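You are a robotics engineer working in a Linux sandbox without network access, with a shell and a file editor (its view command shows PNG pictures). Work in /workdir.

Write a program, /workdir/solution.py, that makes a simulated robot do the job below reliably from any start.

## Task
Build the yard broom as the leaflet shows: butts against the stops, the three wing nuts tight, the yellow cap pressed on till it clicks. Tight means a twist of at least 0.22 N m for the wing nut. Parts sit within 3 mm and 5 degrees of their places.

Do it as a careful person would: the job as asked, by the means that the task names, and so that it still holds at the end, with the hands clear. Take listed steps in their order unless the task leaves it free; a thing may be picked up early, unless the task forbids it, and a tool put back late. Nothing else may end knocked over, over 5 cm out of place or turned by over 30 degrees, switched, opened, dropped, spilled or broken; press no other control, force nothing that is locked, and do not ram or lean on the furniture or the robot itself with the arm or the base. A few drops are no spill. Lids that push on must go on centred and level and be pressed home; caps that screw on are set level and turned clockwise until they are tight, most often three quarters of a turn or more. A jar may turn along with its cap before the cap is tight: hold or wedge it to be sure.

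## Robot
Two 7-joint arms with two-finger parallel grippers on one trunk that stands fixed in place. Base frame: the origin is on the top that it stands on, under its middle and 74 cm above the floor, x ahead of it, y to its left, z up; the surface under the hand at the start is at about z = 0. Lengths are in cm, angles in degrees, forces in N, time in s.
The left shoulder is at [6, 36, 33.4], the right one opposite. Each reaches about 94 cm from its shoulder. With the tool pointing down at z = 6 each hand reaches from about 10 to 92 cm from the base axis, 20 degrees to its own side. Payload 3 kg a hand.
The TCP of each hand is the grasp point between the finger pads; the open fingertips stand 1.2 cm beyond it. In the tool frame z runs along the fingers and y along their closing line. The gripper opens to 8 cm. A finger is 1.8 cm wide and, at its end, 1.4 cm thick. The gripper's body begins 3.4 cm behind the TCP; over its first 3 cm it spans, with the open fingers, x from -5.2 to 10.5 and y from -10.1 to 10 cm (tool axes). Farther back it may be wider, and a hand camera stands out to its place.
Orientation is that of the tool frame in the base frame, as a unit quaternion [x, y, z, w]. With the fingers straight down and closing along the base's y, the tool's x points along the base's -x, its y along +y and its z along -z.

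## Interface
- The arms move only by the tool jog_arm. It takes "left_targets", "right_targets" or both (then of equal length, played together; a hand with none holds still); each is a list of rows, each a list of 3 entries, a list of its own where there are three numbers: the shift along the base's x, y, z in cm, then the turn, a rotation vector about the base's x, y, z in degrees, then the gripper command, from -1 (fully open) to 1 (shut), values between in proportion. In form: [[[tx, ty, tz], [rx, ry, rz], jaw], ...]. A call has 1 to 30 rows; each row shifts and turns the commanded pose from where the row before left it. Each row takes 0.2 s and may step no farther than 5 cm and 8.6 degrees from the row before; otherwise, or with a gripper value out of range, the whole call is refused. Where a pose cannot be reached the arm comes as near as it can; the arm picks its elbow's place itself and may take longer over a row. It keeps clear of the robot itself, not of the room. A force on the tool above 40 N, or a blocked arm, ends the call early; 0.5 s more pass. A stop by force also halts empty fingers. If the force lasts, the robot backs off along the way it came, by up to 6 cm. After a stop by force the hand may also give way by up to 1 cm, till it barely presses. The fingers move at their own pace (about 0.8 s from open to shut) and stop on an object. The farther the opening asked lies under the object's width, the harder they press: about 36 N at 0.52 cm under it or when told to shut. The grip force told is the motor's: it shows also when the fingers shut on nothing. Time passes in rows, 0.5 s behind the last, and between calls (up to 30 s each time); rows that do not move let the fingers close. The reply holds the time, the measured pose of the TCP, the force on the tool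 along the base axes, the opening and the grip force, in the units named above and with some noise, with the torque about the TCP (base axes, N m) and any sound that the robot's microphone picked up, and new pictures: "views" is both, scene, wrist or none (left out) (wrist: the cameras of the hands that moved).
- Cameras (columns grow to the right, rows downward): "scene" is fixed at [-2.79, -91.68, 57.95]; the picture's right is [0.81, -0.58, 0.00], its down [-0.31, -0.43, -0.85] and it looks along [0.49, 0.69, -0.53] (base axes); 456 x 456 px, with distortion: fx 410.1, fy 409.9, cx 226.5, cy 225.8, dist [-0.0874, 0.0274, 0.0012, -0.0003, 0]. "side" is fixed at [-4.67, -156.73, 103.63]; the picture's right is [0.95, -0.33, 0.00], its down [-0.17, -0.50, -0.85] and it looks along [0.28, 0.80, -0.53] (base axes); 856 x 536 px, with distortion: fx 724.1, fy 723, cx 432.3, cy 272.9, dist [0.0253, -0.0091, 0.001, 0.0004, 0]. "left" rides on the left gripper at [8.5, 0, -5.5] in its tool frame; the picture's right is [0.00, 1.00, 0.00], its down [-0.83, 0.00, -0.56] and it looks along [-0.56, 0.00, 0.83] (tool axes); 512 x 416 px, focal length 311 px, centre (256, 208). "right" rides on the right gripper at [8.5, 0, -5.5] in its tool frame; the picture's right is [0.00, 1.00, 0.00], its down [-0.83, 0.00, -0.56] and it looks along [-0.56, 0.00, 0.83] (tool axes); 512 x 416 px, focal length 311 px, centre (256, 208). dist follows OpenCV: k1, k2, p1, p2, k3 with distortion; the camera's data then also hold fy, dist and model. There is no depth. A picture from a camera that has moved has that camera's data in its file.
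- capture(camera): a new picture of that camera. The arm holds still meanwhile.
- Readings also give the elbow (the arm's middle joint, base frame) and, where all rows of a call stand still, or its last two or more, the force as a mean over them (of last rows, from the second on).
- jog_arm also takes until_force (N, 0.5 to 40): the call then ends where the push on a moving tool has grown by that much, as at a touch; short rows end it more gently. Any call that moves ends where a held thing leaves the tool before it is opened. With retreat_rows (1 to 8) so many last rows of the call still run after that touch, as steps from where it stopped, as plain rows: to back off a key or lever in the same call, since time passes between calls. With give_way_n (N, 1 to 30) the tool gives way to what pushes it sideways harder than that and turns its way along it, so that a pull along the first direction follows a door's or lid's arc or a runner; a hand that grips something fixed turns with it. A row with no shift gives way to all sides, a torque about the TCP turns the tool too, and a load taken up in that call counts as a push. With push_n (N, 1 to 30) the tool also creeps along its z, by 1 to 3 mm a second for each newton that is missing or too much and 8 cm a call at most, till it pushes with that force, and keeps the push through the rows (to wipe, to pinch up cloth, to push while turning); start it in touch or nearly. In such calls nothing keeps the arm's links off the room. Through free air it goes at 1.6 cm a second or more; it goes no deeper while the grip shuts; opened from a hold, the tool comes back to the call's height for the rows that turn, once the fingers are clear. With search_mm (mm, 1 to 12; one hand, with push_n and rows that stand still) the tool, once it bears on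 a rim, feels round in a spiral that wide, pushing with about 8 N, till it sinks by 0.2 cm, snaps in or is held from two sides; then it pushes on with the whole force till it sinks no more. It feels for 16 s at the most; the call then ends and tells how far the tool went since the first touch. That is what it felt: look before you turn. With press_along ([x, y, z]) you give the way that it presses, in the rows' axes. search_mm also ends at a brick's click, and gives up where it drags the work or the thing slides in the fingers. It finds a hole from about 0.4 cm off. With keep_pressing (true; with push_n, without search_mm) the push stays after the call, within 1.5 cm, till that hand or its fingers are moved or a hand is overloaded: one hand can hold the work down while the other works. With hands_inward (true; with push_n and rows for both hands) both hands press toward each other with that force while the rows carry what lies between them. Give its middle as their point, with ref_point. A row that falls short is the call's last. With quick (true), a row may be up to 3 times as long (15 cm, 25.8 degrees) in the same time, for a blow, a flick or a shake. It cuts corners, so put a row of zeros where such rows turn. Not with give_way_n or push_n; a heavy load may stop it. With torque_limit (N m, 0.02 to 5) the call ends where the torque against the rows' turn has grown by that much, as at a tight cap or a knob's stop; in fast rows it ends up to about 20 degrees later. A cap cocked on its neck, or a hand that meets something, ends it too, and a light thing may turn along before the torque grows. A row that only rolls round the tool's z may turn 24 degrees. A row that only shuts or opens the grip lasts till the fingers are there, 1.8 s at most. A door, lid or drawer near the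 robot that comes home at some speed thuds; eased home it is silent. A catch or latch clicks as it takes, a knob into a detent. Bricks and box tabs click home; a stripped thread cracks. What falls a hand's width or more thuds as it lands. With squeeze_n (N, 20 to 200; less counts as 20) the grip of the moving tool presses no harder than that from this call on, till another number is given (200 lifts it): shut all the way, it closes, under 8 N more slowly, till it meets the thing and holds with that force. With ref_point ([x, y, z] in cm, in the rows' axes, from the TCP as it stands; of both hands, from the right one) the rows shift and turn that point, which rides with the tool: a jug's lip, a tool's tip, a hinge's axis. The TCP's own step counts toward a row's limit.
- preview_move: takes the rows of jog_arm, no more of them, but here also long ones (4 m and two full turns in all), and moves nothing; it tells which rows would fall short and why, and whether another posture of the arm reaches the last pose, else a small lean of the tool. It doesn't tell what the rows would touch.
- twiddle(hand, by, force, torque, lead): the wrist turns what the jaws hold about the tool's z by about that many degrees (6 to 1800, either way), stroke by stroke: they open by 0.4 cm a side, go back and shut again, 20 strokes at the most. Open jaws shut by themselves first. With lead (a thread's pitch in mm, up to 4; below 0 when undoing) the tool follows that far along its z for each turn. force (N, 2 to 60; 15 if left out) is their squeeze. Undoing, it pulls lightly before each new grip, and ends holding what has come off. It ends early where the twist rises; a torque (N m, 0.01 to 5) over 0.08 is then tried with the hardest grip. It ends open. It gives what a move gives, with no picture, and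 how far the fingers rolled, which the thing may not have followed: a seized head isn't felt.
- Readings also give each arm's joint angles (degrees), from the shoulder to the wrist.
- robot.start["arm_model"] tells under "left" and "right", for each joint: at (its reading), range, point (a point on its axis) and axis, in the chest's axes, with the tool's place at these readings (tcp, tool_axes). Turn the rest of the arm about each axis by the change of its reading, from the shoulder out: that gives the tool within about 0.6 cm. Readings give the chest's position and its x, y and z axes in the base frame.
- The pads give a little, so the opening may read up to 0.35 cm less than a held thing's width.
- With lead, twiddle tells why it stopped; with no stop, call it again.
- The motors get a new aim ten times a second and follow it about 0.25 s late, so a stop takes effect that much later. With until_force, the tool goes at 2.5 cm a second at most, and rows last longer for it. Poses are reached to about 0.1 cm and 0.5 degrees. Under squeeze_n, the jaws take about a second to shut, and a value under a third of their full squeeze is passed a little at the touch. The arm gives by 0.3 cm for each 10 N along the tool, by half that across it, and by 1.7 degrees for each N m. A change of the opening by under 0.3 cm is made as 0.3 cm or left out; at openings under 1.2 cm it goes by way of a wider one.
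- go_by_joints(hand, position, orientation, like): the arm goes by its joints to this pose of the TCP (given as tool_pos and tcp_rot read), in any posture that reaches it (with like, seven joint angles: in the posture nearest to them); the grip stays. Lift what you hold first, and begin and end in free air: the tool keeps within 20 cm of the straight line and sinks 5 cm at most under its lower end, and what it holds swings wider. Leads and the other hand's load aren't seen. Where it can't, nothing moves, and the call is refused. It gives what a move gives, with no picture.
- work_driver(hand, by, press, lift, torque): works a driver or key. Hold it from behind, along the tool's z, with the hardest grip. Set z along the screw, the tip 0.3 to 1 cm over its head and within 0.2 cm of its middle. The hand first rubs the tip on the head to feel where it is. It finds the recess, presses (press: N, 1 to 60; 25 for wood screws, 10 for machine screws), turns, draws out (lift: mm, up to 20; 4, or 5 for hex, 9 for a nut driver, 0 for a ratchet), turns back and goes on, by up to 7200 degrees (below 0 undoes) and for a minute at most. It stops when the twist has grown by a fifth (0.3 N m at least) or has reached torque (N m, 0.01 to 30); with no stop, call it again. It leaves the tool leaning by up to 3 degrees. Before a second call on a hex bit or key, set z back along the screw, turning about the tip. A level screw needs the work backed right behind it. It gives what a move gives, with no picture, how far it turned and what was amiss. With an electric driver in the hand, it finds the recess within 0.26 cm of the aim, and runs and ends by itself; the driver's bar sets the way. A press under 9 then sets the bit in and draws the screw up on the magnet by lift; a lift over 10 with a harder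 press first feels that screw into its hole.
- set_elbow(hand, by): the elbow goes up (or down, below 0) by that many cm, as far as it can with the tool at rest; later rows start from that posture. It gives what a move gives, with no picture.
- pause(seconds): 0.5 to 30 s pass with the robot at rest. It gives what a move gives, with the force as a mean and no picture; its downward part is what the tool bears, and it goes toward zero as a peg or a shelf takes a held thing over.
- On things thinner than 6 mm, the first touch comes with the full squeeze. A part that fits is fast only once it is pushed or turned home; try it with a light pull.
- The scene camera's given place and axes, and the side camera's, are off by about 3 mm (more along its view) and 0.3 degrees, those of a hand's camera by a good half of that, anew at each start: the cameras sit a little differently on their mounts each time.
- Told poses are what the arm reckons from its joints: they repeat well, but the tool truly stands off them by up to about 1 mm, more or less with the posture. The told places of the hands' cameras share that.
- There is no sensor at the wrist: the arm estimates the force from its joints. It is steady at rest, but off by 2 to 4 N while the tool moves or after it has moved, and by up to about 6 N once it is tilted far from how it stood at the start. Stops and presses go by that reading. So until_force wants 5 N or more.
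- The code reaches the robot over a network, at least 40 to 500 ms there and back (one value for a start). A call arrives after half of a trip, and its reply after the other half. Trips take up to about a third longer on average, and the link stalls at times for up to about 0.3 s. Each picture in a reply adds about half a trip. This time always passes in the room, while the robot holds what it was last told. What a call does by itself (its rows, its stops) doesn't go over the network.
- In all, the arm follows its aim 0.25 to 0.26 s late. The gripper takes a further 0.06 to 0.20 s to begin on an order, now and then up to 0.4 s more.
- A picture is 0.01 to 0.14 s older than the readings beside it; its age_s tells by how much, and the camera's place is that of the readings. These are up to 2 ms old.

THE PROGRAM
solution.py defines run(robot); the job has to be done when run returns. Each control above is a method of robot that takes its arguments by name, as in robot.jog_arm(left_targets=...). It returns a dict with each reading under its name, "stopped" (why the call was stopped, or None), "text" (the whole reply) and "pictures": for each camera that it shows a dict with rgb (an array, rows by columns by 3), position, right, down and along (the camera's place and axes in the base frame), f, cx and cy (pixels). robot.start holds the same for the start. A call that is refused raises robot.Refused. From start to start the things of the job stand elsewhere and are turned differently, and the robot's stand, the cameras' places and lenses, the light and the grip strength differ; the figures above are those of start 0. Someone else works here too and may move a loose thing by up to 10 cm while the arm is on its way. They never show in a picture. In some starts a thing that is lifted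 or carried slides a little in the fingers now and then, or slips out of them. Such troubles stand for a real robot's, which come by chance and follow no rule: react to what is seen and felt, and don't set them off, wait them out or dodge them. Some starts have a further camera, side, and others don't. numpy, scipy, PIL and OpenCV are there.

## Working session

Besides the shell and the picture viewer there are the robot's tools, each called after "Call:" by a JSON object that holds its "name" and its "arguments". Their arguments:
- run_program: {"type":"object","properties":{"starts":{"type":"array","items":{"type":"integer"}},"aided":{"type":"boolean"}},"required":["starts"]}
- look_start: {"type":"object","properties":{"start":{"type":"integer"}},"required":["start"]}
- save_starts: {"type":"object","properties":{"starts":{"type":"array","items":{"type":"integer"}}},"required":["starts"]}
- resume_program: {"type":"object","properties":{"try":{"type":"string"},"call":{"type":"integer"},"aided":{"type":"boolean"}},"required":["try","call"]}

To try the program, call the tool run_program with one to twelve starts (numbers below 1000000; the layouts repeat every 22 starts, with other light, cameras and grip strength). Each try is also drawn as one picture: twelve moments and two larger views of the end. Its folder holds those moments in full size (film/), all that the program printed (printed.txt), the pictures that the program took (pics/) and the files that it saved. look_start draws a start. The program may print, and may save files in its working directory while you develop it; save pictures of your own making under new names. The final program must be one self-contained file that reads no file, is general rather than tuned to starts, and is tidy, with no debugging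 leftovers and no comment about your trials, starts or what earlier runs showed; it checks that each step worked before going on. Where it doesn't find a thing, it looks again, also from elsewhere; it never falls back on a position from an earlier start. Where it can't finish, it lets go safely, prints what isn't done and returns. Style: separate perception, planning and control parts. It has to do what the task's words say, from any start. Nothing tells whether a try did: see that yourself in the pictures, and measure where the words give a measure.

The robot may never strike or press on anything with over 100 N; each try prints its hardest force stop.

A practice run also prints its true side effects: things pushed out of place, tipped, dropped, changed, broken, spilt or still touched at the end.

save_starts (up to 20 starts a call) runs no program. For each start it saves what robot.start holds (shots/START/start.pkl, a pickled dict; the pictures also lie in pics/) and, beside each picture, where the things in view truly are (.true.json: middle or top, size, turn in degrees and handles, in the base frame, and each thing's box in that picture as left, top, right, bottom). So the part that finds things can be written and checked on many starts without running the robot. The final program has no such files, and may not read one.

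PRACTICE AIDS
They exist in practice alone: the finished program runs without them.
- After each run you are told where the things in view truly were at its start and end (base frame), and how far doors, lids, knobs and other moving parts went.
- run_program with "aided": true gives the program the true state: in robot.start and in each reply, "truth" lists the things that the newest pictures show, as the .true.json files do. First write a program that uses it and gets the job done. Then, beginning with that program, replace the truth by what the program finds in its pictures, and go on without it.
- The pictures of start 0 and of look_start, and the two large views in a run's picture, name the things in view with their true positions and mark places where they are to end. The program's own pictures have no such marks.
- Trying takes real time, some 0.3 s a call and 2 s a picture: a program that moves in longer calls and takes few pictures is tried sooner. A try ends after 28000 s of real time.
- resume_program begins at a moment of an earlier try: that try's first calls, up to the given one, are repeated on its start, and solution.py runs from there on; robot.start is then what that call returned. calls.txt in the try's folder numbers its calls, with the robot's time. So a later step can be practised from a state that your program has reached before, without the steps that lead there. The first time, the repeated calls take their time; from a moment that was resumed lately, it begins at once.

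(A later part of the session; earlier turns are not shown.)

```bash
cd /workdir && cat src/p30*.py
```

```text
TABLE = np.array([(-6.0, -85.0), (84.0, 100.0)])
# How far a fit may stray, in shift and turn, by what the thing lies on.
ON_TABLE, RAISED, FALLEN = (1, 1, 0.02, 0, 0, 4), (1, 1, 0.2, 0.7, 0.7, 4), (1, 1, 0.5, 3, 3, 4)
FINE = (4, 3, 2, 1.5)
BUNDLE_REST = Pose(BUTT_RADIUS * EZ, turn(-1.0 * EY))


class TopView:
    """Pictures laid together as if seen from straight above, true at the height z."""

    def __init__(self, views, z, step=0.4):
        corners = np.vstack([view.on_level([(0, 0), (511, 0), (0, 415), (511, 415)], 0.0) for view in views])
        low, high = np.clip([corners[:, :2].min(0), corners[:, :2].max(0)], *TABLE)
        xs, ys = (np.arange(a, b + 2 * step, step) for a, b in zip(low, high))
        self.views, self.step = views, step
        self.points = np.stack(np.meshgrid(xs, ys, [z]), -1)[:, :, 0]
        self.pixels = [view.project(self.points) for view in views]
        self.shown = np.array([view.shows(pixels) for view, pixels in zip(views, self.pixels)])

    def mean(self, image_of):
        """Per cell, the mean over the views that show it; zero where none does."""
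        values = [view.sample(np.float32(image_of(view)), pixels) for view, pixels in zip(self.views, self.pixels)]
        return np.float32((values * self.shown).sum(0) / np.maximum(self.shown.sum(0), 1))

    def evidence(self, colour):
        return self.mean(lambda view: 2.0 * view.mask(colour) - 1)

    def peaks(self, scores, least, apart, most=16):
        """The cells with the highest scores, best first, none closer to another than apart."""
        scores, found = scores.copy(), []
        while scores.max() > least and len(found) < most:
            cell = np.unravel_index(np.argmax(scores), scores.shape)
            found.append(cell)
            scores[np.linalg.norm(self.points - self.points[cell], axis=-1) < apart] = -1
        return found

    def matches(self, stencil, yaws, least, apart):
        """Poses where a stencil fits. It lists (colour, polygon of that colour, polygon of its surround)."""
        size = int(max(np.linalg.norm(outer, axis=1).max() for _, _, outer in stencil) / self.step) + 1
        maps = [self.evidence(colour) for colour, _, _ in stencil]
        best, best_yaw = np.full((2, *maps[0].shape), -1.0)
        for yaw in yaws:
            scores, to_cells = 0, turn(yaw * EZ)[:2, :2].T / self.step
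            for evidence, (_, *polygons) in zip(maps, stencil):
                inner, outer = (cv2.fillPoly(np.zeros((2 * size + 1, 2 * size + 1), np.float32),
                                             [np.int32(16 * (corners @ to_cells + size))], 1.0, shift=4)
                                for corners in polygons)
                ring = outer * (1 - inner)
                kernel = (inner / inner.sum() - ring / ring.sum()) / (2 * len(stencil))
                scores = scores + cv2.filter2D(evidence, -1, kernel, borderType=cv2.BORDER_CONSTANT)
            best_yaw[scores > best] = yaw
            best = np.maximum(best, scores)
        return [Pose(self.points[cell], turn(best_yaw[cell] * EZ)) for cell in self.peaks(best, least, apart)]


def good(fits, share):
    """The poses of the fits that meet this share of their edges, best first."""
    return [fit.pose for fit in sorted(fits, key=lambda fit: -fit.share) if fit.share > share]


def half_turned(pose, length=0.0):
    """The pose end for end, of a thing that reaches this far along its x."""
    return pose @ Pose.flat(length, 0, 0, 180)


def is_upright(pose, axis):
    return pose.R[2, axis] > 0.7


def standing(point, yaw=0.0):
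    """The pose of a grip or cap that stands on its mouth."""
    return Pose(point, turn(yaw * EZ) @ turn(-90 * EY))


def lying_nut(middle, yaw, roll=0.0):
    """The pose of a nut on its side, with its thread along yaw."""
    return Pose(middle, turn(yaw * EZ) @ turn(90 * EY) @ turn((90 + roll) * EZ)) @ Pose(-0.95 * EZ)


def fit_fallen(shape, guess, views, middle):
    """The best fit, with its height and tilt left free, of a thing that may lie on top of others."""
    centre = guess(middle)
    toward = views[-1].eye.p - centre
    lifts = np.outer((0.0, 1.0, 2.0, 3.2), toward / toward[2])
    return max((fit_pose(shape, guess.shifted(lift), views, FALLEN, (12, 8, 5, 3, 2, 1.5), Pose(centre + lift, guess.R))
                for lift in lifts), key=lambda fit: fit.share)


def fit_lying(shape, guess, views, middle=(0, 0, 0), slack=ON_TABLE):
    """The fit of a thing that lies flat or else, where that fits far better, on top of other things."""
    flat = fit_pose(shape, guess, views, slack)
    if flat.share > 0.65 or len(views) > 3:
        return flat
    return max(flat, fit_fallen(shape, guess, views, middle), key=lambda fit: fit.share + 0.12 * (fit is flat))


def within(corners, points):
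    """Which of these points lie in a convex polygon whose corners run anticlockwise."""
    sides, offsets = np.roll(corners, -1, axis=0) - corners, np.asarray(points)[..., None, :2] - corners
    return np.all(sides[:, 0] * offsets[..., 1] > sides[:, 1] * offsets[..., 0], axis=-1)


def share_of(colour, points, views):
    """The share of these points that the views show in this colour."""
    votes = np.concatenate([view.sample(view.mask(colour), view.project(points))[view.shows(view.project(points))]
                            for view in views])
    return float(votes.mean()) if len(votes) else 0.0


def has_ribs(pose, views):
    """Tell a shell from a cover by how much the picture varies where the ribs are."""
    spots = pose([(x, side * y, 1.2) for x in np.arange(-6.6, -1, 0.4) for y in np.arange(6.6, 9, 0.1)
                  for side in (1, -1)])
    slopes = [0.0]
    for view in views:
        pixels = view.project(spots)
        slope = np.linalg.norm(view.sample(gradient(view, "light", 1.0), pixels), axis=-1)
        slopes.extend((slope / (view.sample(view.cue("light"), pixels) + 1))[view.shows(pixels)])
    return np.median(slopes) > 0.021


def find_plates(views, ribbed):
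    stencil = [("blue", OUTLINE * 0.97, OUTLINE * (1.3, 1.2))]
    fits = [fit_lying(shell_shape if ribbed else cover_shape, guess.shifted(-SHELL_FLOOR * EZ), views)
            for guess in TopView(views, SHELL_FLOOR).matches(stencil, range(0, 360, 6), 0.5, 14)]
    return [pose for pose in good(fits, 0.3) if has_ribs(pose, views) == ribbed]


def find_shells(views):
    return find_plates(views, True)


def find_covers(views):
    return find_plates(views, False)


def find_trays(views):
    """The tray shows as the strip of light wood beside the bar."""
    stencil = [("warm", rectangle(3.0, 13.3), rectangle(4.8, 15.0))]
    fits = [best_fit(tray_shape, [pose @ Pose((1.6, 0, -TRAY_TOP)) for pose in (strip, half_turned(strip))],
                     views, ON_TABLE)
            for strip in TopView(views, TRAY_TOP).matches(stencil, range(0, 180, 4), 0.45, 10)[:5]]
    wood = np.array([(x, y, TRAY_TOP) for x in (-4.3, -0.5, 0.5) for y in range(-12, 13)])
    return [pose for pose in good(fits, 0.4)
            if share_of("warm", pose(wood), views) - share_of("brown", pose(wood), views) > 0.45][:1]


def find_bars(views):
    """The bar shows as a strip that lacks the colour of the tray, or is lighter than the table."""
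    fits = []
    for colour, z in (("plain", BAR_ON_TRAY[2]), ("pale", BAR_THICK), ("pale", BAR_ON_TRAY[2])):
        stencil = [(colour, rectangle(1.1, 11.6), rectangle(2.6, 13.0))]
        fits += [fit_lying(bar_shape, guess, views, slack=(1, 1, 0.3, 0, 0, 4))
                 for guess in TopView(views, z).matches(stencil, range(0, 180, 3), 0.35, 8)[:4]]
    return good(fits, 0.65)[:1]


def on_its_tie(fit, views):
    """A fit of a bundle slid along to where the tie shows, for the sticks look alike all along."""
    xs = np.arange(-1.0, 22.0, 0.1)
    ridge, green = fit.pose([[(x, y, 0.9) for y in (-0.4, 0, 0.4)] for x in xs]), 0
    for view in views:
        green = green + view.sample(np.float32(view.mask("green")), view.project(ridge)).mean(1) * view.shows(view.project(ridge[:, 1]))
    green = ndimage.uniform_filter1d(green, 17)
    if green.max() < 0.3:
        hidden = not any(view.shows(view.project(fit.pose([(x, 0, 1.0) for x in TIE]))).all() for view in views)
        return fit._replace(share=fit.share * hidden)
    off = xs[np.argmax(green)] - np.mean(TIE)
    return fit if abs(off) < 0.6 else fit._replace(pose=fit.pose @ Pose(off * EX))


def find_bundles(views):
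    tie = np.mean(TIE)
    body = np.array([(0, -0.8), (11, -0.8), (35, -1.3), (35, 1.3), (11, 0.8), (0, 0.8)]) - (tie, 0)
    stencil = [("green", rectangle(0.7, 0.8), rectangle(2.0, 1.0)),
               ("warm", body, rectangle(19.0, 2.0, (BUNDLE_LENGTH / 2 - tie, 0)))]
    rest = Pose((-tie, 0, -1.4)) @ BUNDLE_REST
    return good([on_its_tie(fit_lying(bundle_shape, guess @ rest, views, tie * EX, (1, 0.5, 0.02, 0, 0, 2)), views)
                 for guess in TopView(views, 1.4).matches(stencil, range(0, 360, 3), 0.4, 1.8)], 0.35)


def find_handles(views):
    stencil = [("brown", rectangle(16.3, 0.9), rectangle(18.0, 2.6))]
    guesses = [guess @ Pose(-HANDLE_LENGTH / 2 * EX)
               for guess in TopView(views, HANDLE_RADIUS).matches(stencil, range(0, 180, 3), 0.4, 6)[:4]]
    guesses += [half_turned(guess, HANDLE_LENGTH) for guess in guesses]
    fits = [fit_lying(handle_shape, guess, views, HANDLE_LENGTH / 2 * EX) for guess in guesses]
    return good([fit._replace(share=0.75 * fit.share + 0.25 * fit.ends) for fit in fits], 0.48)[:1]


def grip_contrast(pose, views):
    """How much darker a grip at this pose is than what lies beside it, as a logarithm."""
    contrasts = []
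    for view in views:
        side = eye_axes(pose.p, pose.R[:, 0], view.eye.p)[1]
        pixels = view.project(pose(np.outer(np.arange(1, 11), EX)) + np.outer((-0.8, 0, 0.8, -2.1, 2.1), side)[:, None])
        shades = np.log(view.sample(view.cue("light"), pixels) + 6)[:, view.shows(pixels).all(0)]
        contrasts.extend(shades[3:].mean(0) - np.median(shades[:3], axis=0))
    return np.median(contrasts) if contrasts else 0.0


def find_grips(views):
    """A standing grip is dark at every height over one spot; a lying one is a dark strip."""
    layers, fits = [TopView(views, z) for z in (GRIP_RADIUS, 4.0, 6.5, 9.5)], []
    for colour in ("black", "dusky"):
        top, dark = layers[0], sum(layer.evidence(colour) for layer in layers) / len(layers)
        guesses = [standing(top.points[cell] * (1, 1, 0))
                   for cell in top.peaks(cv2.blur(dark, (5, 5)) - cv2.blur(dark, (17, 17)), 0.4, 3.0, 10)]
        guesses += [guess @ Pose(-GRIP_LENGTH / 2 * EX) for guess in
                    top.matches([(colour, rectangle(5.3, 1.2), rectangle(7.0, 3.0))], range(0, 180, 4), 0.45, 6)[:6]]
        for guess in guesses:
            guess, = search_pose(grip_shape, [guess], views, level_shifts(1.2, 0.2), 2.0)
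            fits.append(fit_pose(grip_shape, guess, views, (0.02, 1, 1, 0, 0, 0)) if is_upright(guess, 0)
                        else fit_lying(grip_shape, guess, views, GRIP_LENGTH / 2 * EX))
    return good([fit._replace(share=0.55 * fit.share + 0.25 * fit.ends + 0.3 * min(grip_contrast(fit.pose, views), 0.7))
                 for fit in fits], 0.6)[:1]


def cap_overlap(pose, views):
    """How well a cap's body is filled with yellow, less the yellow that even its loop leaves out."""
    body = np.vstack([arc(x * EX, CAP_RADIUS, 16, "", e1=EY, e2=EZ).points for x in (0, CAP_BODY)])
    loop = np.vstack([arc(3.3 * EX, 1.0, 12, "", e2=across).points for across in (EY, EZ)])
    scores = []
    for view in views:
        if view.shows(view.project(pose(body))).all():
            inside, allowed, near = (view.outline(pose(points)) for points in (body, loop, body * 3 - (2.3, 0, 0)))
            yellow = view.mask("yellow")
            scores.append(((yellow & inside).sum() - (yellow & near & ~(inside | allowed)).sum()) / inside.sum())
    return np.mean(scores) if scores else 0.0


def find_caps(views):
    top, fits = TopView(views, CAP_RADIUS, 0.25), []
    for cell in top.peaks(cv2.blur(top.evidence("yellow"), (9, 9)), 0.3, 5.0, 4):
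        middle = top.points[cell]
        tries = [fit_pose(cap_shape, standing(middle * (1, 1, 0)), views, (0.02, 0.5, 0.5, 0, 0, 0))]
        tries += [fit_pose(cap_shape, Pose(middle, turn(yaw * EZ)) @ Pose(-1.4 * EX), views, (0.5, 0.5, 0.02, 0, 0, 15))
                  for yaw in range(0, 360, 30)]
        fits.append(max(tries, key=lambda fit: fit.share + 3 * cap_overlap(fit.pose, views)))
    return good(fits, 0.5)[:1]


def specks(view):
    """How much a picture varies both ways, round each pixel that has no colour."""
    shade = cv2.GaussianBlur(np.log(view.cue("light") + 15), (0, 0), 1.0)
    across, down = cv2.Scharr(shade, -1, 1, 0) / 32, cv2.Scharr(shade, -1, 0, 1) / 32
    coloured = view.mask("blue") | view.mask("green") | view.mask("yellow")
    grey = cv2.erode(view.clear & ~coloured, np.ones((5, 5))) * cv2.dilate(view.mask("plain"), np.ones((3, 3)))
    spread = 0.8 * view.focal / view.eye.p[2]
    a, b, c = (cv2.GaussianBlur(product * grey, (0, 0), spread) for product in (across ** 2, across * down, down ** 2))
    return np.sqrt(np.maximum((a + c) / 2 - np.hypot((a - c) / 2, b), 0) * spread / 6)


def find_specks(views, vacant):
    """Spots where small metal parts may lie, the likeliest first; vacant tells which points count."""
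    top = TopView(views, 1.0, 0.3)
    scores = top.mean(specks)
    likely = scores > 0.012
    scores[likely] *= vacant(top.points[likely])
    scores *= scores >= cv2.dilate(scores, np.ones((7, 7)))
    return [top.points[cell] for cell in top.peaks(scores, 0.012, 2.5, 8)]


def find_blots(views, cover):
    """Spots where something that is not blue lies on the cover, which is at this pose."""
    top = TopView(views, cover.p[2] + COVER_THICK + 0.3, 0.2)
    scores = cv2.blur(np.float32((top.evidence("blue") < 0) & within(OUTLINE * 0.98, cover.inv()(top.points))), (7, 7))
    return [top.points[cell] for cell in top.peaks(scores, 0.45, 2.0, 6)]


def likeness(shape, fit, core, views):
    """A fit of a metal part, its share weighed by how well the edges' directions agree and its core is grey."""
    agreement = np.mean([edge_scores(shape, fit.pose, view, [(0, 0, 0)], 1.5)[0] for view in views])
    return fit._replace(share=(fit.share + agreement) / 2 * share_of("plain", fit.pose(core), views))


def fit_nut(spot, floor, views):
    """The best fit of a nut that stands or lies near this spot, on a floor of this height."""
    upright = [Pose.flat(*spot[:2], floor, yaw) for yaw in range(0, 180, 6)]
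    lying = [lying_nut((*spot[:2], floor + BOSS_RADIUS), yaw, roll) for yaw in range(0, 360, 15) for roll in (-16, 0, 16)]
    core = [(side * x, y, z) for side in (1, -1) for x, y, z in
            ((0.35, 0.35, 0.85), (0.35, -0.35, 0.85), (0.9, 0, 0.8), (1.1, 0, 1.1), (1.3, 0, 1.4), (1.3, 0, 1.7))]
    return max((likeness(nut_shape, fit_pose(nut_shape, guess, views, slack, FINE), core, views)
                for poses, slack in ((upright, (0.2, 0.2, 0.02, 0, 0, 6)), (lying, (0.2, 0.05, 0.2, 2, 6, 8)))
                for guess in search_pose(nut_shape, poses, views, level_shifts(1.4, 0.1), keep=4)),
               key=lambda fit: fit.share)


def fit_washer(spot, floor, views):
    """The best fit of a washer near this spot: on a floor of this height, on a rest of the tray, or leaning."""
    flat = [Pose((*spot[:2], z)) for z in (floor + WASHER_THICK, max(floor + WASHER_THICK, WASHERS_ON_TRAY[0][2]))]
    tilted = [Pose((*spot[:2], floor + 0.15 + np.sin(np.radians(tilt))), turn(yaw * EZ) @ turn(tilt * EY))
              for tilt in (22, 40) for yaw in range(0, 360, 30)]
    core, best = arc((0, 0, 0), 0.75, 12, "").points, Fit(flat[0], 0.0, 0.0)
    for poses, slack in ((flat, (0.3, 0.3, 0.02, 0, 0, 0)), (tilted, (0.3, 0.3, 0.1, 6, 6, 0))):
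        for guess in search_pose(washer_shape, poses, views, level_shifts(1.4, 0.1), keep=2) if best.share < 0.62 else ():
            fit = likeness(washer_shape, fit_pose(washer_shape, guess, views, slack, FINE), core, views)
            best = max(best, fit, key=lambda fit: fit.share)
    return best


def fit_from_above(shape, point, view):
    """The best fit of a small round shape near this point."""
    guesses = search_pose(shape, [Pose(point)], [view], level_shifts(0.8, 0.05), 2.0)
    return best_fit(shape, guesses, [view], (0.2, 0.2, 0.3, 0, 0, 0), reaches=FINE)


def butt_gap(pose, view):
    """How far a bundle lies from this pose against the stop; None if it does not show in that groove."""
    gaps = np.arange(-2.0, 5.0, 0.05)
    ridge = pose([[(x, y, 0.8) for y in (-0.3, 0, 0.3)] for x in gaps])
    wood = view.sample(np.float32(view.mask("warm")), view.project(ridge)).mean(1)
    butt = gaps[np.argmax(np.cumsum((wood - 0.5)[::-1])[::-1])]
    fit = fit_pose(bundle_shape, pose @ Pose(butt * EX), [view], (0.2, 0.3, 0.05, 0, 0.2, 1), (6, 4, 3, 2, 1.5))
    gap, aside, _ = pose.inv()(fit.pose.p)
    return gap if fit.share > 0.3 and abs(aside) < 0.4 and -0.3 < gap < 4.0 else None


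def fit_spigot(handle, view):
    """The best fit of the handle, which can have swung about its stud, to a view of its end."""
    guesses = search_pose(spigot_shape, [handle], [view], level_shifts(1.5, 0.05) @ handle.R.T * (1, 1, 0), 2.0)
    end = fit_pose(spigot_shape, guesses[0], [view], (0.3, 0.3, 0.15, 0, 0, 0), (9, 6, 4, 3, 2, 1.5))
    tip, along = end.pose(HANDLE_LENGTH * EX), unit(end.pose(HANDLE_LENGTH * EX) - handle.p)
    return end._replace(pose=Pose(tip, turn(np.degrees(np.cross(handle.R[:, 0], along))) @ handle.R) @ Pose(-HANDLE_LENGTH * EX))


def wing_yaw(point, view):
    """The heading of the wings of a nut that stands at this point."""
    guesses = search_pose(nut_shape, [Pose(point, turn(yaw * EZ)) for yaw in range(0, 180, 4)], [view],
                          level_shifts(0.1, 0.1), keep=3)
    return best_fit(nut_shape, guesses, [view], (0.1, 0.1, 0.1, 0, 0, 4), reaches=FINE).pose.yaw


def find_leaflets(views):
    """The leaflet stands beyond the parts: first the line of its foot, then its place along that."""
    top = TopView(views, 0.0)
    feet = top.matches([("pale", rectangle(1.0, 15.0, (1.0, 0)), rectangle(2.0, 15.0))], range(-20, 21, 2), 0.25, 12)
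    fits = []
    for foot in [foot for foot in feet if foot.p[0] > 45][:3]:
        foot = fit_pose(leaflet_shape, foot, views, (1, 0, 0, 0, 0, 3)).pose
        foot, = search_pose(leaflet_shape, [foot], views, np.outer(np.arange(-25, 25, 0.2), foot.R[:, 1]), 2.0)
        fits.append(fit_pose(leaflet_shape, foot, views, ON_TABLE))
    return good(fits, 0.35)[:1]


def find_wall(views, beyond):
    """The y at which the table ends on the left: where the pictures grow lighter all along x."""
    top = TopView(views, 0.0)
    rise = top.mean(lambda view: np.roll(view.cue("light"), -4, 1) / (np.roll(view.cue("light"), 4, 1) + 1) - 1)
    xs, ys = top.points[0, :, 0], top.points[:, 0, 1]
    rise = np.abs(np.median(rise[:, (xs > 25) & (xs < 75)], axis=1)) * (ys > beyond)
    return ys[np.argmax(rise)] - 1.5 if rise.max() > 0.08 else beyond + 6.0
```

```bash
cd /workdir && sed -n 1,470p src/p40*.py
```

```text
# ======================================================================================
# Planning. A stance is a tool pose as six numbers: x, y, z, yaw, pitch and roll.
# ======================================================================================

Solid = namedtuple("Solid", "low high pad", defaults=[0.0])
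Kind = namedtuple("Kind", "name solids shape find grasps rest seats", defaults=[None] * 5)
# A grasp: the tool's pose in the thing's axes, the width between the fingers and their opening
# before. An exact one is fit for assembly. The hand first looks from peek farther on the camera's
# side, and it sets the thing down with the pitch put, which may tip the thing over. With touch,
# the fingertips go on down till they meet what the thing lies on. Shut fingers drag a thing.
Grasp = namedtuple("Grasp", "tool width opening cost exact peek put touch", defaults=[0.0, False, 0.0, 0.0, False])
# A transfer takes a thing to a target on the table or, with a seat, into the broom.
Transfer = namedtuple("Transfer", "thing arm grasp target seat", defaults=[None])

GRID = np.array(list(itertools.product(*map(np.arange, *TABLE))))
FINGERTIP = 1.2
LIFT, HOVER = 3.0, 7.0
NUT_GRIP, WING_CLEARANCE = FINGERTIP + 0.35, 4.6
# How far the plans keep an arm from the rest of the robot: as a rule, and where nothing else will do.
CAUTION, DARING = 1.5, -1.5
LAST_RESORT = 30
MOST_MOVES, MOST_TROUBLES = 60, 10


class Thing:
    """Something on the table. Once it is in the broom it has a seat: its pose in the shell's axes.

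    Some parts have yet to be brought home after that.
    """

    def __init__(self, kind, pose):
        self.kind, self.pose, self.seat, self.home, self.lost = kind, pose, None, False, False

    @property
    def middle(self):
        return self.pose(middle_of(self.kind))

    @property
    def body(self):
        return moved(self.pose, balls(self.kind.solids))


def grid_cells(spots):
    """The numbers of the points of GRID that lie nearest to these spots."""
    size = np.int32(TABLE[1] - TABLE[0])
    return np.clip(np.int32(np.round(spots - TABLE[0])), 0, size - 1) @ (size[1], 1)


def corners(solid):
    return np.array(list(itertools.product(*zip(np.subtract(solid.low, solid.pad), np.add(solid.high, solid.pad)))))


def balls(solids, spacing=1.5):
    """Rows of x, y, z and radius that fill these solids."""
    return np.array([(*point, solid.pad) for solid in solids for point in itertools.product(
        *(np.linspace(a, b, int(np.ceil((b - a) / spacing)) + 1) for a, b in zip(solid.low, solid.high)))])


def middle_of(kind):
    return np.mean([np.add(solid.low, solid.high) / 2 for solid in kind.solids], axis=0)


def lowest(body):
    return np.min(body[:, 2] - body[:, 3])


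def moved(pose, body):
    return np.column_stack([pose(body[:, :3]), body[:, 3]])


@functools.lru_cache(maxsize=None)
def gripper_balls(opening):
    inner = opening / 2
    fingers = [Solid((-0.9, min(side * a, side * b), z0), (0.9, max(side * a, side * b), z1)) for side in (1, -1)
               for a, b, z0, z1 in ((inner, inner + 1.4, -0.6, FINGERTIP), (inner + 0.3, inner + 2.3, -3.4, -1.8))]
    housing = [Solid((-1.6, -8.6, -8.9), (1.6, 8.6, -4.9), 1.5), Solid((-5.2, -1.8, -8.5), (-5.2, 1.8, -4.5)),
               Solid((9.23, 0, -6.58), (9.23, 0, -6.58), 1.85), Solid((4, 0, -9), (8, 0, -9), 1.2),
               Solid((0, 0, -22), (0, 0, -14), 6.0)]
    return np.vstack([balls(fingers, 1.0), balls(housing, 2.0)])


def gap_between(body, other):
    """The least distance between two sets of balls."""
    a, b = body.reshape(-1, 1, 4), other.reshape(1, -1, 4)
    return np.min(np.linalg.norm(a[..., :3] - b[..., :3], axis=-1) - a[..., 3] - b[..., 3])


class Obstacles:
    """The solids of some things."""

    def __init__(self, things):
        pairs = [(thing, solid) for thing in things for solid in thing.kind.solids]
        self.things = [thing for thing, _ in pairs]
        self.axes = np.array([thing.pose.R for thing in self.things]).reshape(-1, 3, 3)
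        self.centres = np.array([t.pose(np.add(s.low, s.high) / 2) for t, s in pairs]).reshape(-1, 3)
        self.halves = np.array([np.subtract(s.high, s.low) / 2 for _, s in pairs]).reshape(-1, 3)
        self.pads = np.array([solid.pad for _, solid in pairs])
        self.spans = np.einsum("nij,nj->ni", np.abs(self.axes), self.halves) + self.pads[:, None]

    def clearances(self, spots, z=1.5):
        """How far each of these spots, at this height over the table, is from the nearest solid."""
        points = np.column_stack([spots[:, :2], np.full(len(spots), z)])
        local = np.einsum("pnj,njk->pnk", points[:, None] - self.centres, self.axes)
        return np.min(np.linalg.norm(np.maximum(np.abs(local) - self.halves, 0), axis=-1) - self.pads, axis=1)

    def gaps(self, body, reach):
        """How near these balls come to each solid, counted up to reach; below zero they are in it."""
        span = body[:, 3].max() + reach
        low, high = body[:, :3].min(0) - span, body[:, :3].max(0) + span
        gaps = np.full(len(self.things), float(reach))
        for n in np.flatnonzero(np.all((self.centres + self.spans > low) & (self.centres - self.spans < high), 1)):
            beyond = np.abs((body[:, :3] - self.centres[n]) @ self.axes[n]) - self.halves[n]
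            outside = np.maximum(beyond, 0)
            distances = np.sqrt(np.einsum("ij,ij->i", outside, outside))
            if not distances.all():
                distances += np.minimum(beyond.max(1), 0)
            gaps[n] = min(np.min(distances - body[:, 3]) - self.pads[n], reach)
        return gaps

    def near(self, body, margin):
        """The things that come nearer to these balls than the margin."""
        return list(dict.fromkeys(self.things[n] for n in np.flatnonzero(self.gaps(body, margin) < margin)))

    def arm_gaps(self, arm, stances):
        """How deep an arm's links go into each solid. The robot keeps clear of itself."""
        return self.gaps(arm.links(stances), 0.0) * [thing.kind not in (ARM_BASE, POLE) for thing in self.things]

    def pin(self, body):
        """Whether anything lies on top of these balls."""
        return np.any(self.gaps(body + (0, 0, 1.2, 0), 0.0) < self.gaps(body, 0.0) - 0.5)


def stance_axes(stances):
    return Rotation.from_euler("ZYX", stances[..., 3:] * (1, -1, 1), degrees=True).as_matrix() * (-1, 1, -1)


def stance_pose(stance):
    return Pose(stance[:3], stance_axes(stance))


def raised(stance, by):
    return stance + (0, 0, by, 0, 0, 0)


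def backed(stance, by, aside=0.0):
    """The stance drawn back along the tool, and shifted toward the camera's side."""
    return stance + np.r_[stance_axes(stance) @ (aside, 0, -by), 0, 0, 0]


def between(a, b, step, angle):
    """The stances that lead evenly from a to b in steps no longer than these, b among them."""
    change = b - a
    count = max(np.linalg.norm(change[:3]) / step, (np.hypot(*change[3:5]) + abs(change[5])) / angle, 1)
    return np.linspace(a, b, int(np.ceil(count - 1e-9)) + 1)[1:]


class Arm:
    """What one arm can reach with its elbow up."""
    UPPER, FORE, WRIST, HAND, LEAST_STRETCH = 32.66, 39.28, 8.8, 20.7, 20.8
    HAND_BULK = np.array([(0, 0, -1, 2.6), (9.2, 0, -6.6, 1.0), (0, -7, -6.9, 2.3), (0, 7, -6.9, 2.3), (0, 0, -6.9, 2.3),
                          (0, 0, -14, 5.5), (0, 0, -20.7, 4.9)])

    def __init__(self, side, model, chest):
        self.side = side
        self.shoulder = np.add(chest, model["point"][0])
        self.sense = -np.sign(model["axis"][0][2])
        self.mid_roll = np.mean(model["range"][6]) * self.sense
        self.half_roll = np.ptp(model["range"][6]) / 2
        self.parking, self.wall = None, abs(self.shoulder[1]) + 15.0

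    @property
    def cramped(self):
        """Whether the elbow can get to the wall on the left. Till that has been seen, it counts as near."""
        return self.wall - self.shoulder[1] < 42

    def stance(self, pose):
        """The stance of a tool pose, with the yaw that lies in the range of the last joint."""
        yaw, pitch, roll = Rotation.from_matrix(pose.R * (-1, 1, -1)).as_euler("ZYX", degrees=True)
        middle = self.mid_yaw(pose.p)
        return np.array([*pose.p, middle + wrap(yaw - middle), -pitch, roll])

    def posture(self, stances):
        """Per stance: the tool's axes, the level way outward, the way from wrist to hand, the wrist, the forearm's slope."""
        stances = np.atleast_2d(stances)
        axes = stance_axes(stances)
        along = axes[:, :, 2]
        hub = stances[:, :3] - self.HAND * along - self.shoulder
        outward = unit(hub * (1, 1, 0))
        offset = unit(outward - np.sum(outward * along, 1, keepdims=True) * along)
        wrist = hub - self.WRIST * offset
        stretch = np.linalg.norm(wrist, axis=1)
        bend = np.arccos(np.clip((self.FORE ** 2 + stretch ** 2 - self.UPPER ** 2) / (2 * self.FORE * stretch), -1, 1))
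        return axes, outward, offset, wrist, np.arcsin(wrist[:, 2] / stretch) - bend

    def mid_yaw(self, point):
        """The tool's yaw at this point with the last joint in the middle of its range."""
        return heading(point - self.shoulder) + self.mid_roll

    def ease(self, stances):
        return self.eases(stances).min()

    def eases(self, stances):
        """How far each of these stances is from the arm's limits; below zero it is out of reach.

        A tool that leans sideways counts as a limit, for it makes the elbow swing out.
        """
        axes, outward, offset, wrist, slope = self.posture(stances)
        along, stretch = axes[:, :, 2], np.linalg.norm(wrist, axis=1)
        flex = np.degrees(slope - np.arctan2(np.sum(outward * along, 1), -along[:, 2])) + 77.9
        aside = np.degrees(np.arcsin(np.abs(np.sum(np.cross(outward, EZ) * along, 1))))
        roll = np.degrees(np.arctan2(np.sum(offset * axes[:, :, 1], 1), -np.sum(offset * axes[:, :, 0], 1)))
        return np.min([stretch - self.LEAST_STRETCH, 69.5 - stretch, np.sum(wrist * outward, 1) - 11.0,
                       (flex + 22.0 - 1.5 * aside) / 2, (21.5 - aside) / 3,
                       (self.half_roll - 6.0 - 0.6 * aside - np.abs(wrap(-roll - self.mid_roll))) / 4], axis=0)

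    def comfort(self, points):
        """How far within its reach each of these points on the table lies, for a tool that points down."""
        own, other = (np.linalg.norm((points - self.shoulder * (1, side, 1))[..., :2], axis=-1) for side in (1, -1))
        return np.min([own - self.LEAST_STRETCH - 9.5, 75.0 - own, other - 24.0], axis=0)

    def forearm(self, stances):
        """Per stance: the tool's axes, the level way outward, and five points from the wrist to the elbow."""
        axes, outward, _, wrist, slope = self.posture(stances)
        along = np.cos(slope)[:, None] * outward + np.sin(slope)[:, None] * EZ
        return axes, outward, (self.shoulder + wrist)[:, None] - np.linspace(0, self.FORE, 5)[:, None] * along[:, None]

    def links(self, stances):
        """Balls that fill the wrist and the forearm at these stances, with room for the elbow to drift."""
        _, outward, points = self.forearm(stances)
        centres = np.vstack([points + aside * np.cross(outward, EZ)[:, None] for aside in (-5.5, 5.5)]).reshape(-1, 3)
        return np.column_stack([centres, np.tile(np.linspace(7.0, 10.0, 5), len(centres) // 5)])

    def bulk(self, stances):
        """Per stance, balls from the fingers to the elbow, as wide as the robot keeps its other parts from them."""
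        axes, _, points = self.forearm(stances)
        hand = self.HAND_BULK[:, :3] @ axes.transpose(0, 2, 1) + np.atleast_2d(stances)[:, None, :3]
        radii = np.tile(np.r_[self.HAND_BULK[:, 3], 8.5, 8, 8, 8, 8.8], (len(hand), 1))
        return np.dstack([np.hstack([hand, points]), radii])

    def barrier(self, stance):
        """Balls round all that the other arm must keep from while this one is at a stance."""
        bulk, = self.bulk(stance)
        return np.vstack([bulk, [(*self.shoulder + share * (bulk[-1, :3] - self.shoulder), 11.3) for share in (0.33, 0.66)],
                          [(*self.shoulder[:2], z, radius) for z, radius in ((3, 12), (11, 12), (self.shoulder[2], 14.3))],
                          [(-0.6, 0, z, 6.0) for z in (2, 10)]])

    def passes(self, stances, barrier, margin):
        return gap_between(self.bulk(stances), barrier) > margin

    def squared(self, stance, joints):
        """Joint angles near these that put the elbow in the upright plane through shoulder and hand."""
        outward = heading(self.posture(stance)[1][0])
        return [-self.sense * outward, joints[1], 0.0, joints[3], 0.0, joints[5], self.sense * (stance[3] - outward)]


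def lowest_corner(pitch):
    """How far the lower corner of a fingertip lies under the TCP."""
    return FINGERTIP * np.cos(np.radians(pitch)) + 0.9 * abs(np.sin(np.radians(pitch)))


def leaning(x, tips, pitches, width, opening, cost, exact=False, peek=0.0):
    """Grasps across a thing's x axis, the fingertips at the height tips; they lean where an upright hand has no room."""
    return [Grasp(tool_pose((x, 0, tips + lowest_corner(pitch)), yaw, pitch), width, opening, cost + abs(pitch) / 10,
                  exact, peek, pitch) for pitch in pitches for yaw in (0, 180)]


def shell_grasps(pose):
    """By the walls of the handle's channel or, where those are out of reach, by a stud."""
    return (leaning(2.3, SHELL_FLOOR + 0.12, [0], 3.34, 5.0, 0, True)
            + [grasp for x in (2.5, 5.9) for grasp in leaning(x, SHELL_FLOOR + 0.08, (-18, -10, 10, 18), 3.34, 5.0, 2 * x, True)]
            + [Grasp(tool_pose(stud + (STOP_TOP + 0.2 + FINGERTIP) * EZ, yaw), 2 * STUD_RADIUS, 2.4, LAST_RESORT)
               for stud in STUDS[:2] for yaw in (0, 180)])


def cover_grasps(pose):
    """By the knob; the exact ones bring a hole into the camera's view."""
    return [Grasp(tool_pose((KNOB_X, y, COVER_THICK + 0.15 + FINGERTIP), yaw), KNOB_WIDTH, 3.8, 0, y * yaw < 0, 2.0)
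            for y in (0, 2.9, -2.9) for yaw in (90, -90)]


def bar_grasps(pose):
    """The exact ones bring a hole into the camera's view. On top of other things, the fingers go as deep as they can."""
    depth = min(BAR_THICK + 0.4, pose.p[2] - 0.03)
    return [Grasp(tool_pose((0, y, FINGERTIP - deep), yaw), 2 * BAR_HALF[0], 4.2, cost + max(abs(y) - 3, 0),
                  y * yaw < 0 and abs(y) < 3, 2.0, touch=deep < BAR_THICK + 0.2)
            for y in (0, 2.9, -2.9, 5.5, -5.5) for yaw in (90, -90) for deep, cost in ((depth, 0), (0.0, LAST_RESORT))]


def bundle_grasps(pose):
    """The exact ones have the tie in the camera's view."""
    upright = [Grasp(tool_pose((x, 0, FINGERTIP - 0.6), yaw), width, width + 1.3, abs(x - 17) / 2,
                     yaw == 0 and 12 < x < 17, max(x - 5, 0) * (yaw == 0 and x < 17))
               for x, width in ((16, 2.1), (13.5, 2.0), (22, 2.3), (28, 2.6), (7.5, 1.8), (3, 1.8)) for yaw in (0, 180)]
    return upright + [grasp for x, radius in ((1.2, 0.9), (4, 0.9), (25, 1.23), (29, 1.33))
                      for grasp in leaning(x, 0.1 - radius, (-32, -18, 18, 32), 2 * radius, 2 * radius + 1.3, abs(x - 17) / 2)]


def handle_grasps(pose):
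    return [Grasp(tool_pose((x, 0, FINGERTIP - 0.9), yaw), 2 * radius, 4.0, abs(x - 15) / 4, yaw == 0 and x < 12, 3.0)
            for x, radius in ((10.8, HANDLE_RADIUS), (16, HANDLE_RADIUS), (23, SPIGOT_RADIUS)) for yaw in (0, 180)]


def washer_grasps(pose):
    """Across any diameter of a washer that lies level, across the level one of a washer that leans."""
    if is_level(pose):
        on_rest = abs(pose.p[2] - WASHERS_ON_TRAY[0][2]) < 0.15
        tips = -WASHER_THICK - 0.1 if on_rest else 0.12 - WASHER_THICK
        return [Grasp(tool_pose((0, 0, tips + FINGERTIP), yaw, pitch), 2 * WASHER_RADIUS, 3.4,
                      abs(pitch) / 2 + (yaw % 180 > 0), True, -6.0, pitch, not on_rest)
                for yaw in range(0, 360, 180 if on_rest else 30) for pitch in (0, -14)]
    downhill = heading(pose.R[:, 2])
    return [Grasp(pose.inv() @ tool_pose(pose.p + aside * level(downhill) + (FINGERTIP - 0.35) * EZ, downhill + yaw),
                  2 * WASHER_RADIUS, 3.4, 4 * aside) for aside in (0.0, 0.35, 0.65) for yaw in (0, 180)]


def grip_grasps(pose):
    """A standing grip is laid on its side where that can be done."""
    width = 2 * GRIP_RADIUS
    if not is_upright(pose, 0):
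        return [Grasp(tool_pose((x, 0, FINGERTIP - 1.1), yaw), width, 4.6, abs(x - 6) / 2, yaw == 0 and x == 6)
                for x in (6.0, 2.5, 9.5) for yaw in (0, 180)]
    return [Grasp(pose.inv() @ tool_pose(pose(x * EX), yaw, pitch), width, 5.0, cost, put=put)
            for x, pitch, put, cost in ((9.0, 40, -48, 0), (9.0, -55, 28, 1), (9.0, 26, -48, 2), (9.6, 0, 0, LAST_RESORT))
            for yaw in range(0, 360, 15)]


def cap_grasps(pose):
    width = 2 * CAP_RADIUS
    if not is_upright(pose, 0):
        return [Grasp(tool_pose((1.3, 0, FINGERTIP - 1.05), yaw), width, 4.2, 0, yaw == 0) for yaw in (0, 180)]
    return [Grasp(pose.inv() @ tool_pose(pose.p + (lowest_corner(pitch) + 0.2) * EZ, yaw, pitch), width, 4.2, cost, put=put)
            for pitch, put, cost in ((-45, 28, 0), (28, -45, 0), (0, 0, LAST_RESORT)) for yaw in range(0, 360, 15)]


def nut_grasps(pose):
    """An upright nut is taken by its boss, a lying one by its wing tips, so as to be stood up.

    One that is hemmed in is taken higher up: by its wings, or by the ends of its boss.
    """
    if is_upright(pose, 2):
        return (leaning(0, 0.15, [0], 2 * BOSS_RADIUS, 2.8, 0, True, -6.0)
                + leaning(0, BOSS_HEIGHT + 0.1, (0, -15, 15), 2 * WING_HALF, 1.6, LAST_RESORT))
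    thread, floor = heading(pose.R[:, 2]), pose.p[2] - BOSS_RADIUS

    def grasp(along, tips, yaw, pitch, *more, put):
        spot = pose(along * EZ) * (1, 1, 0) + (floor + tips + lowest_corner(pitch)) * EZ
        return Grasp(pose.inv() @ tool_pose(spot, thread + yaw, pitch), *more, put=put)

    span = 3.4 * np.hypot(*pose.R[:2, 0])
    return ([grasp(1.45 + 0.012 * abs(pitch), 0.08, yaw, pitch, span, 4.6, cost, put=put) for yaw, pitch, put, cost in
             ((180, 20, -48, 0), (0, -40, 28, 0), (180, 0, 0, LAST_RESORT), (0, 0, 0, LAST_RESORT))]
            + [grasp(1.45, 0.08, yaw + askew, 0, span, 4.6, LAST_RESORT + 10, put=0) for yaw in (0, 180) for askew in (-18, 18)]
            + [grasp(0.8, 0.1, yaw, pitch, 1.6, 3.0, LAST_RESORT + 4 + abs(pitch) / 6, put=pitch)
               for yaw in (90, -90) for pitch in (0, -18, 18)]
            + [grasp(BOSS_HEIGHT / 2, 0.92, yaw, pitch, BOSS_HEIGHT, 2.2, LAST_RESORT + 14 + abs(pitch) / 6, put=pitch)
               for yaw in (90, -90) for pitch in (0, -12, 12)])


def is_level(pose):
    return pose.R[2, 2] > np.cos(np.radians(5.0))


def rests_level(height):
    """A function that tells how a thing comes to rest on the table when let go at a pose."""
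    return lambda pose: Pose.flat(*pose.p[:2], height, pose.yaw)


def bundle_rest(pose):
    return rests_level(0.0)(pose) @ BUNDLE_REST


def tube_rest(radius):
    return lambda pose: standing(pose.p * (1, 1, 0)) if is_upright(pose, 0) else rests_level(radius)(pose)


def nut_rest(pose):
    if is_upright(pose, 2):
        return rests_level(0.0)(pose)
    return lying_nut(pose(0.95 * EZ) * (1, 1, 0) + BOSS_RADIUS * EZ, heading(pose.R[:, 2]))


def rod(start, end, radius):
    return Solid((start + 0.6 * radius, 0, 0), (end - 0.6 * radius, 0, 0), radius)


def plate(top):
    return [Solid((-7.4, -12, 0), (1.5, 12, top)), Solid((1.5, -8.5, 0), (4.5, 8.5, top)),
            Solid((4.5, -4.5, 0), (7.4, 4.5, top))]


def slot(number):
    """Where a bundle lies in the shell: the grooves fan out from a point on the handle's side."""
    return (Pose.flat(FAN_CENTRE, 0, SHELL_FLOOR + BUTT_RADIUS, 180 + (number - 3.5) * FAN_STEP)
            @ Pose(STOP_RADIUS * EX))


def on_studs():
    """Where washer and nut meet on each stud."""
    return [Pose.flat(*stud[:2], 3.5, yaw) for stud in STUDS for yaw in range(0, 180, 30)]


def on_handle(x):
    return [Pose((STUDS[2][0] - HANDLE_HOLE + x, 0, 1.65))]


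SHELL = Kind("shell", plate(SHELL_FLOOR)
             + [Solid((-7.4, -10, 0), (0.8, 10, STOP_TOP)), Solid((1.2, -1.7, 0), (7.2, 1.7, 1.9))]
             + [Solid(stud + STUD_RADIUS * EZ, stud + (STUD_TOP - STUD_RADIUS) * EZ, STUD_RADIUS) for stud in STUDS],
             shell_shape, find_shells, shell_grasps, rests_level(0), [Pose()])
BUNDLE = Kind("bundle", [rod(0, 9.5, BUTT_RADIUS), rod(9, 21, 1.12), rod(20, BUNDLE_LENGTH, 1.4)],
              bundle_shape, find_bundles, bundle_grasps, bundle_rest, [slot(number) for number in range(8)])
BAR = Kind("clamp bar", [Solid((-1.3, -11.8, -BAR_THICK), (1.3, 11.8, 0))], bar_shape, find_bars, bar_grasps,
           rests_level(BAR_THICK), [Pose.flat(KNOB_X, 0, 2.7, yaw) for yaw in (0, 180)])
HANDLE = Kind("handle", [rod(0, HANDLE_STEP, HANDLE_RADIUS), rod(HANDLE_STEP - 1, HANDLE_LENGTH, SPIGOT_RADIUS)],
              handle_shape, find_handles, handle_grasps, rests_level(HANDLE_RADIUS), on_handle(0))
COVER = Kind("cover", plate(COVER_THICK) + [Solid((KNOB_X - 1, -5.9, 0), (KNOB_X + 1, 5.9, KNOB_TOP))],
             cover_shape, find_covers, cover_grasps, rests_level(0), [Pose(2.8 * EZ)])
WASHER = Kind("washer", [Solid((-0.9, -0.9, -WASHER_THICK), (0.9, 0.9, 0))],
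              washer_shape, fit_washer, washer_grasps, rests_level(WASHER_THICK), on_studs())
NUT = Kind("wing nut", [Solid((-0.6, -0.6, 0), (0.6, 0.6, BOSS_HEIGHT)), Solid((-1.5, 0, 1.0), (1.5, 0, 1.7), 0.2)],
           nut_shape, fit_nut, nut_grasps, nut_rest, on_studs())
GRIP = Kind("grip", [rod(0, GRIP_LENGTH, GRIP_RADIUS)], grip_shape, find_grips, grip_grasps,
            tube_rest(GRIP_RADIUS), on_handle(HANDLE_STEP))
CAP = Kind("cap", [Solid((0.7, -0.7, -0.7), (1.6, 0.7, 0.7), 0.7), rod(2.3, CAP_LENGTH, 0.9)],
           cap_shape, find_caps, cap_grasps, tube_rest(CAP_RADIUS), on_handle(HANDLE_LENGTH - CAP_DEPTH))
TRAY = Kind("tray", [Solid((-4.8, -13.5, 0), (4.8, 13.5, TRAY_TOP - 0.1))]
            + [Solid((0.9, y - 0.5, 0), (5.0, y + 0.5, 2.0)) for y in (-7, 7)]
            + [Solid((x - 1.5, y - 0.35, 0), (x + 1.5, y + 0.35, 1.7)) for x, y, _ in WASHERS_ON_TRAY],
            tray_shape, find_trays)
LEAFLET = Kind("leaflet", [Solid((0, -LEAFLET_HALF, -16), (32, LEAFLET_HALF, 0), 0.3)])
OTHER_WORK = Kind("other work", [Solid((12, -100, 0), (100, -2, 5)), Solid((31, -100, 0), (100, 0, 30))])
WALL = Kind("wall", [Solid((0, -200, 0), (20, 200, 150))])
ARM_BASE = Kind("robot", [Solid((0, 0, 0), (0, 0, 45), 9.0), Solid((-16, -6.5, 0), (-3, 6.5, 1), 3.0)])
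POLE = Kind("pole", [Solid((-4, 0, 0), (0, 0, 60), 5.5)])
# The room that the broom takes, and that which the hands need round and over it.
HEAD_ROOM = Kind("head", plate(3.5) + [Solid(stud + (-1.4, -1.4, 0), stud + (1.4, 1.4, 5.6)) for stud in STUDS])
FAN_ROOM = Kind("fan", [Solid((x - 7, -half, 0), (x, half, 3)) for x, half in zip(range(-7, -35, -7), (11, 12, 13, 14.3))])
LANE_ROOM = Kind("lane", [Solid((7, -2.7, 0), (15, 2.7, 3)), Solid((15, -1.3, 0), (35, 1.3, 3))])
TAIL_ROOM = Kind("tail", [Solid((21, -3.0, 0), (47, 3.0, 3))])
HAND_ROOM = Kind("hands", [Solid((-19, -20, 6), (6, 20, 25)), Solid((6, -10, 6), (48, 10, 25))])
# The leaflet's steps: what is fitted, how many of it, and the room that must be free for it.
STEPS = [(SHELL, 1, HEAD_ROOM), (BUNDLE, 8, FAN_ROOM), (BAR, 1, HEAD_ROOM), (HANDLE, 1, LANE_ROOM), (COVER, 1, HEAD_ROOM),
         (WASHER, 3, HEAD_ROOM), (NUT, 3, TAIL_ROOM), (GRIP, 1, TAIL_ROOM), (CAP, 1, TAIL_ROOM)]


def survey_tour(left, right, shift):
    """Rows of hand, x, y, pitch and roll that lead from the hands' first y over the whole table."""
    return [(0, 50, max(left, 25), 0, 0),
            (1, 58 + shift, right - 6, -25, 0), (1, 30 + abs(shift), right - 6, -30, 0),
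            (0, 46, max(left + 10, 27), -10, 0),
            (1, 30 + abs(shift), right + 16, -30, 0), (1, 58 + shift, right + 16, -25, 0),
            (1, 45, min(right, -25), -10, 0),
            (0, 60 + shift, left - 6, -25, 0), (0, 32 + abs(shift), left - 6, -30, 0),
            (0, 36 + abs(shift), left + 10, -30, 12), (0, 62 + shift, left + 10, -25, 12)]


class Workshop:
    """What is known of the table, and the plans that follow from it."""

    def __init__(self, arms):
        self.arms = arms
        self.parts = []
        self.fixtures = [Thing(ARM_BASE, Pose(arm.shoulder * (1, 1, 0))) for arm in arms]
        self.fixtures += [Thing(POLE, Pose()), Thing(WALL, Pose((87.5, 0, 0)))]
        self.site = None
        self.barriers, self.refused, self.caution, self.dragging = {}, [], CAUTION, False

    def furnish(self, tray, leaflet, wall, tips):
```

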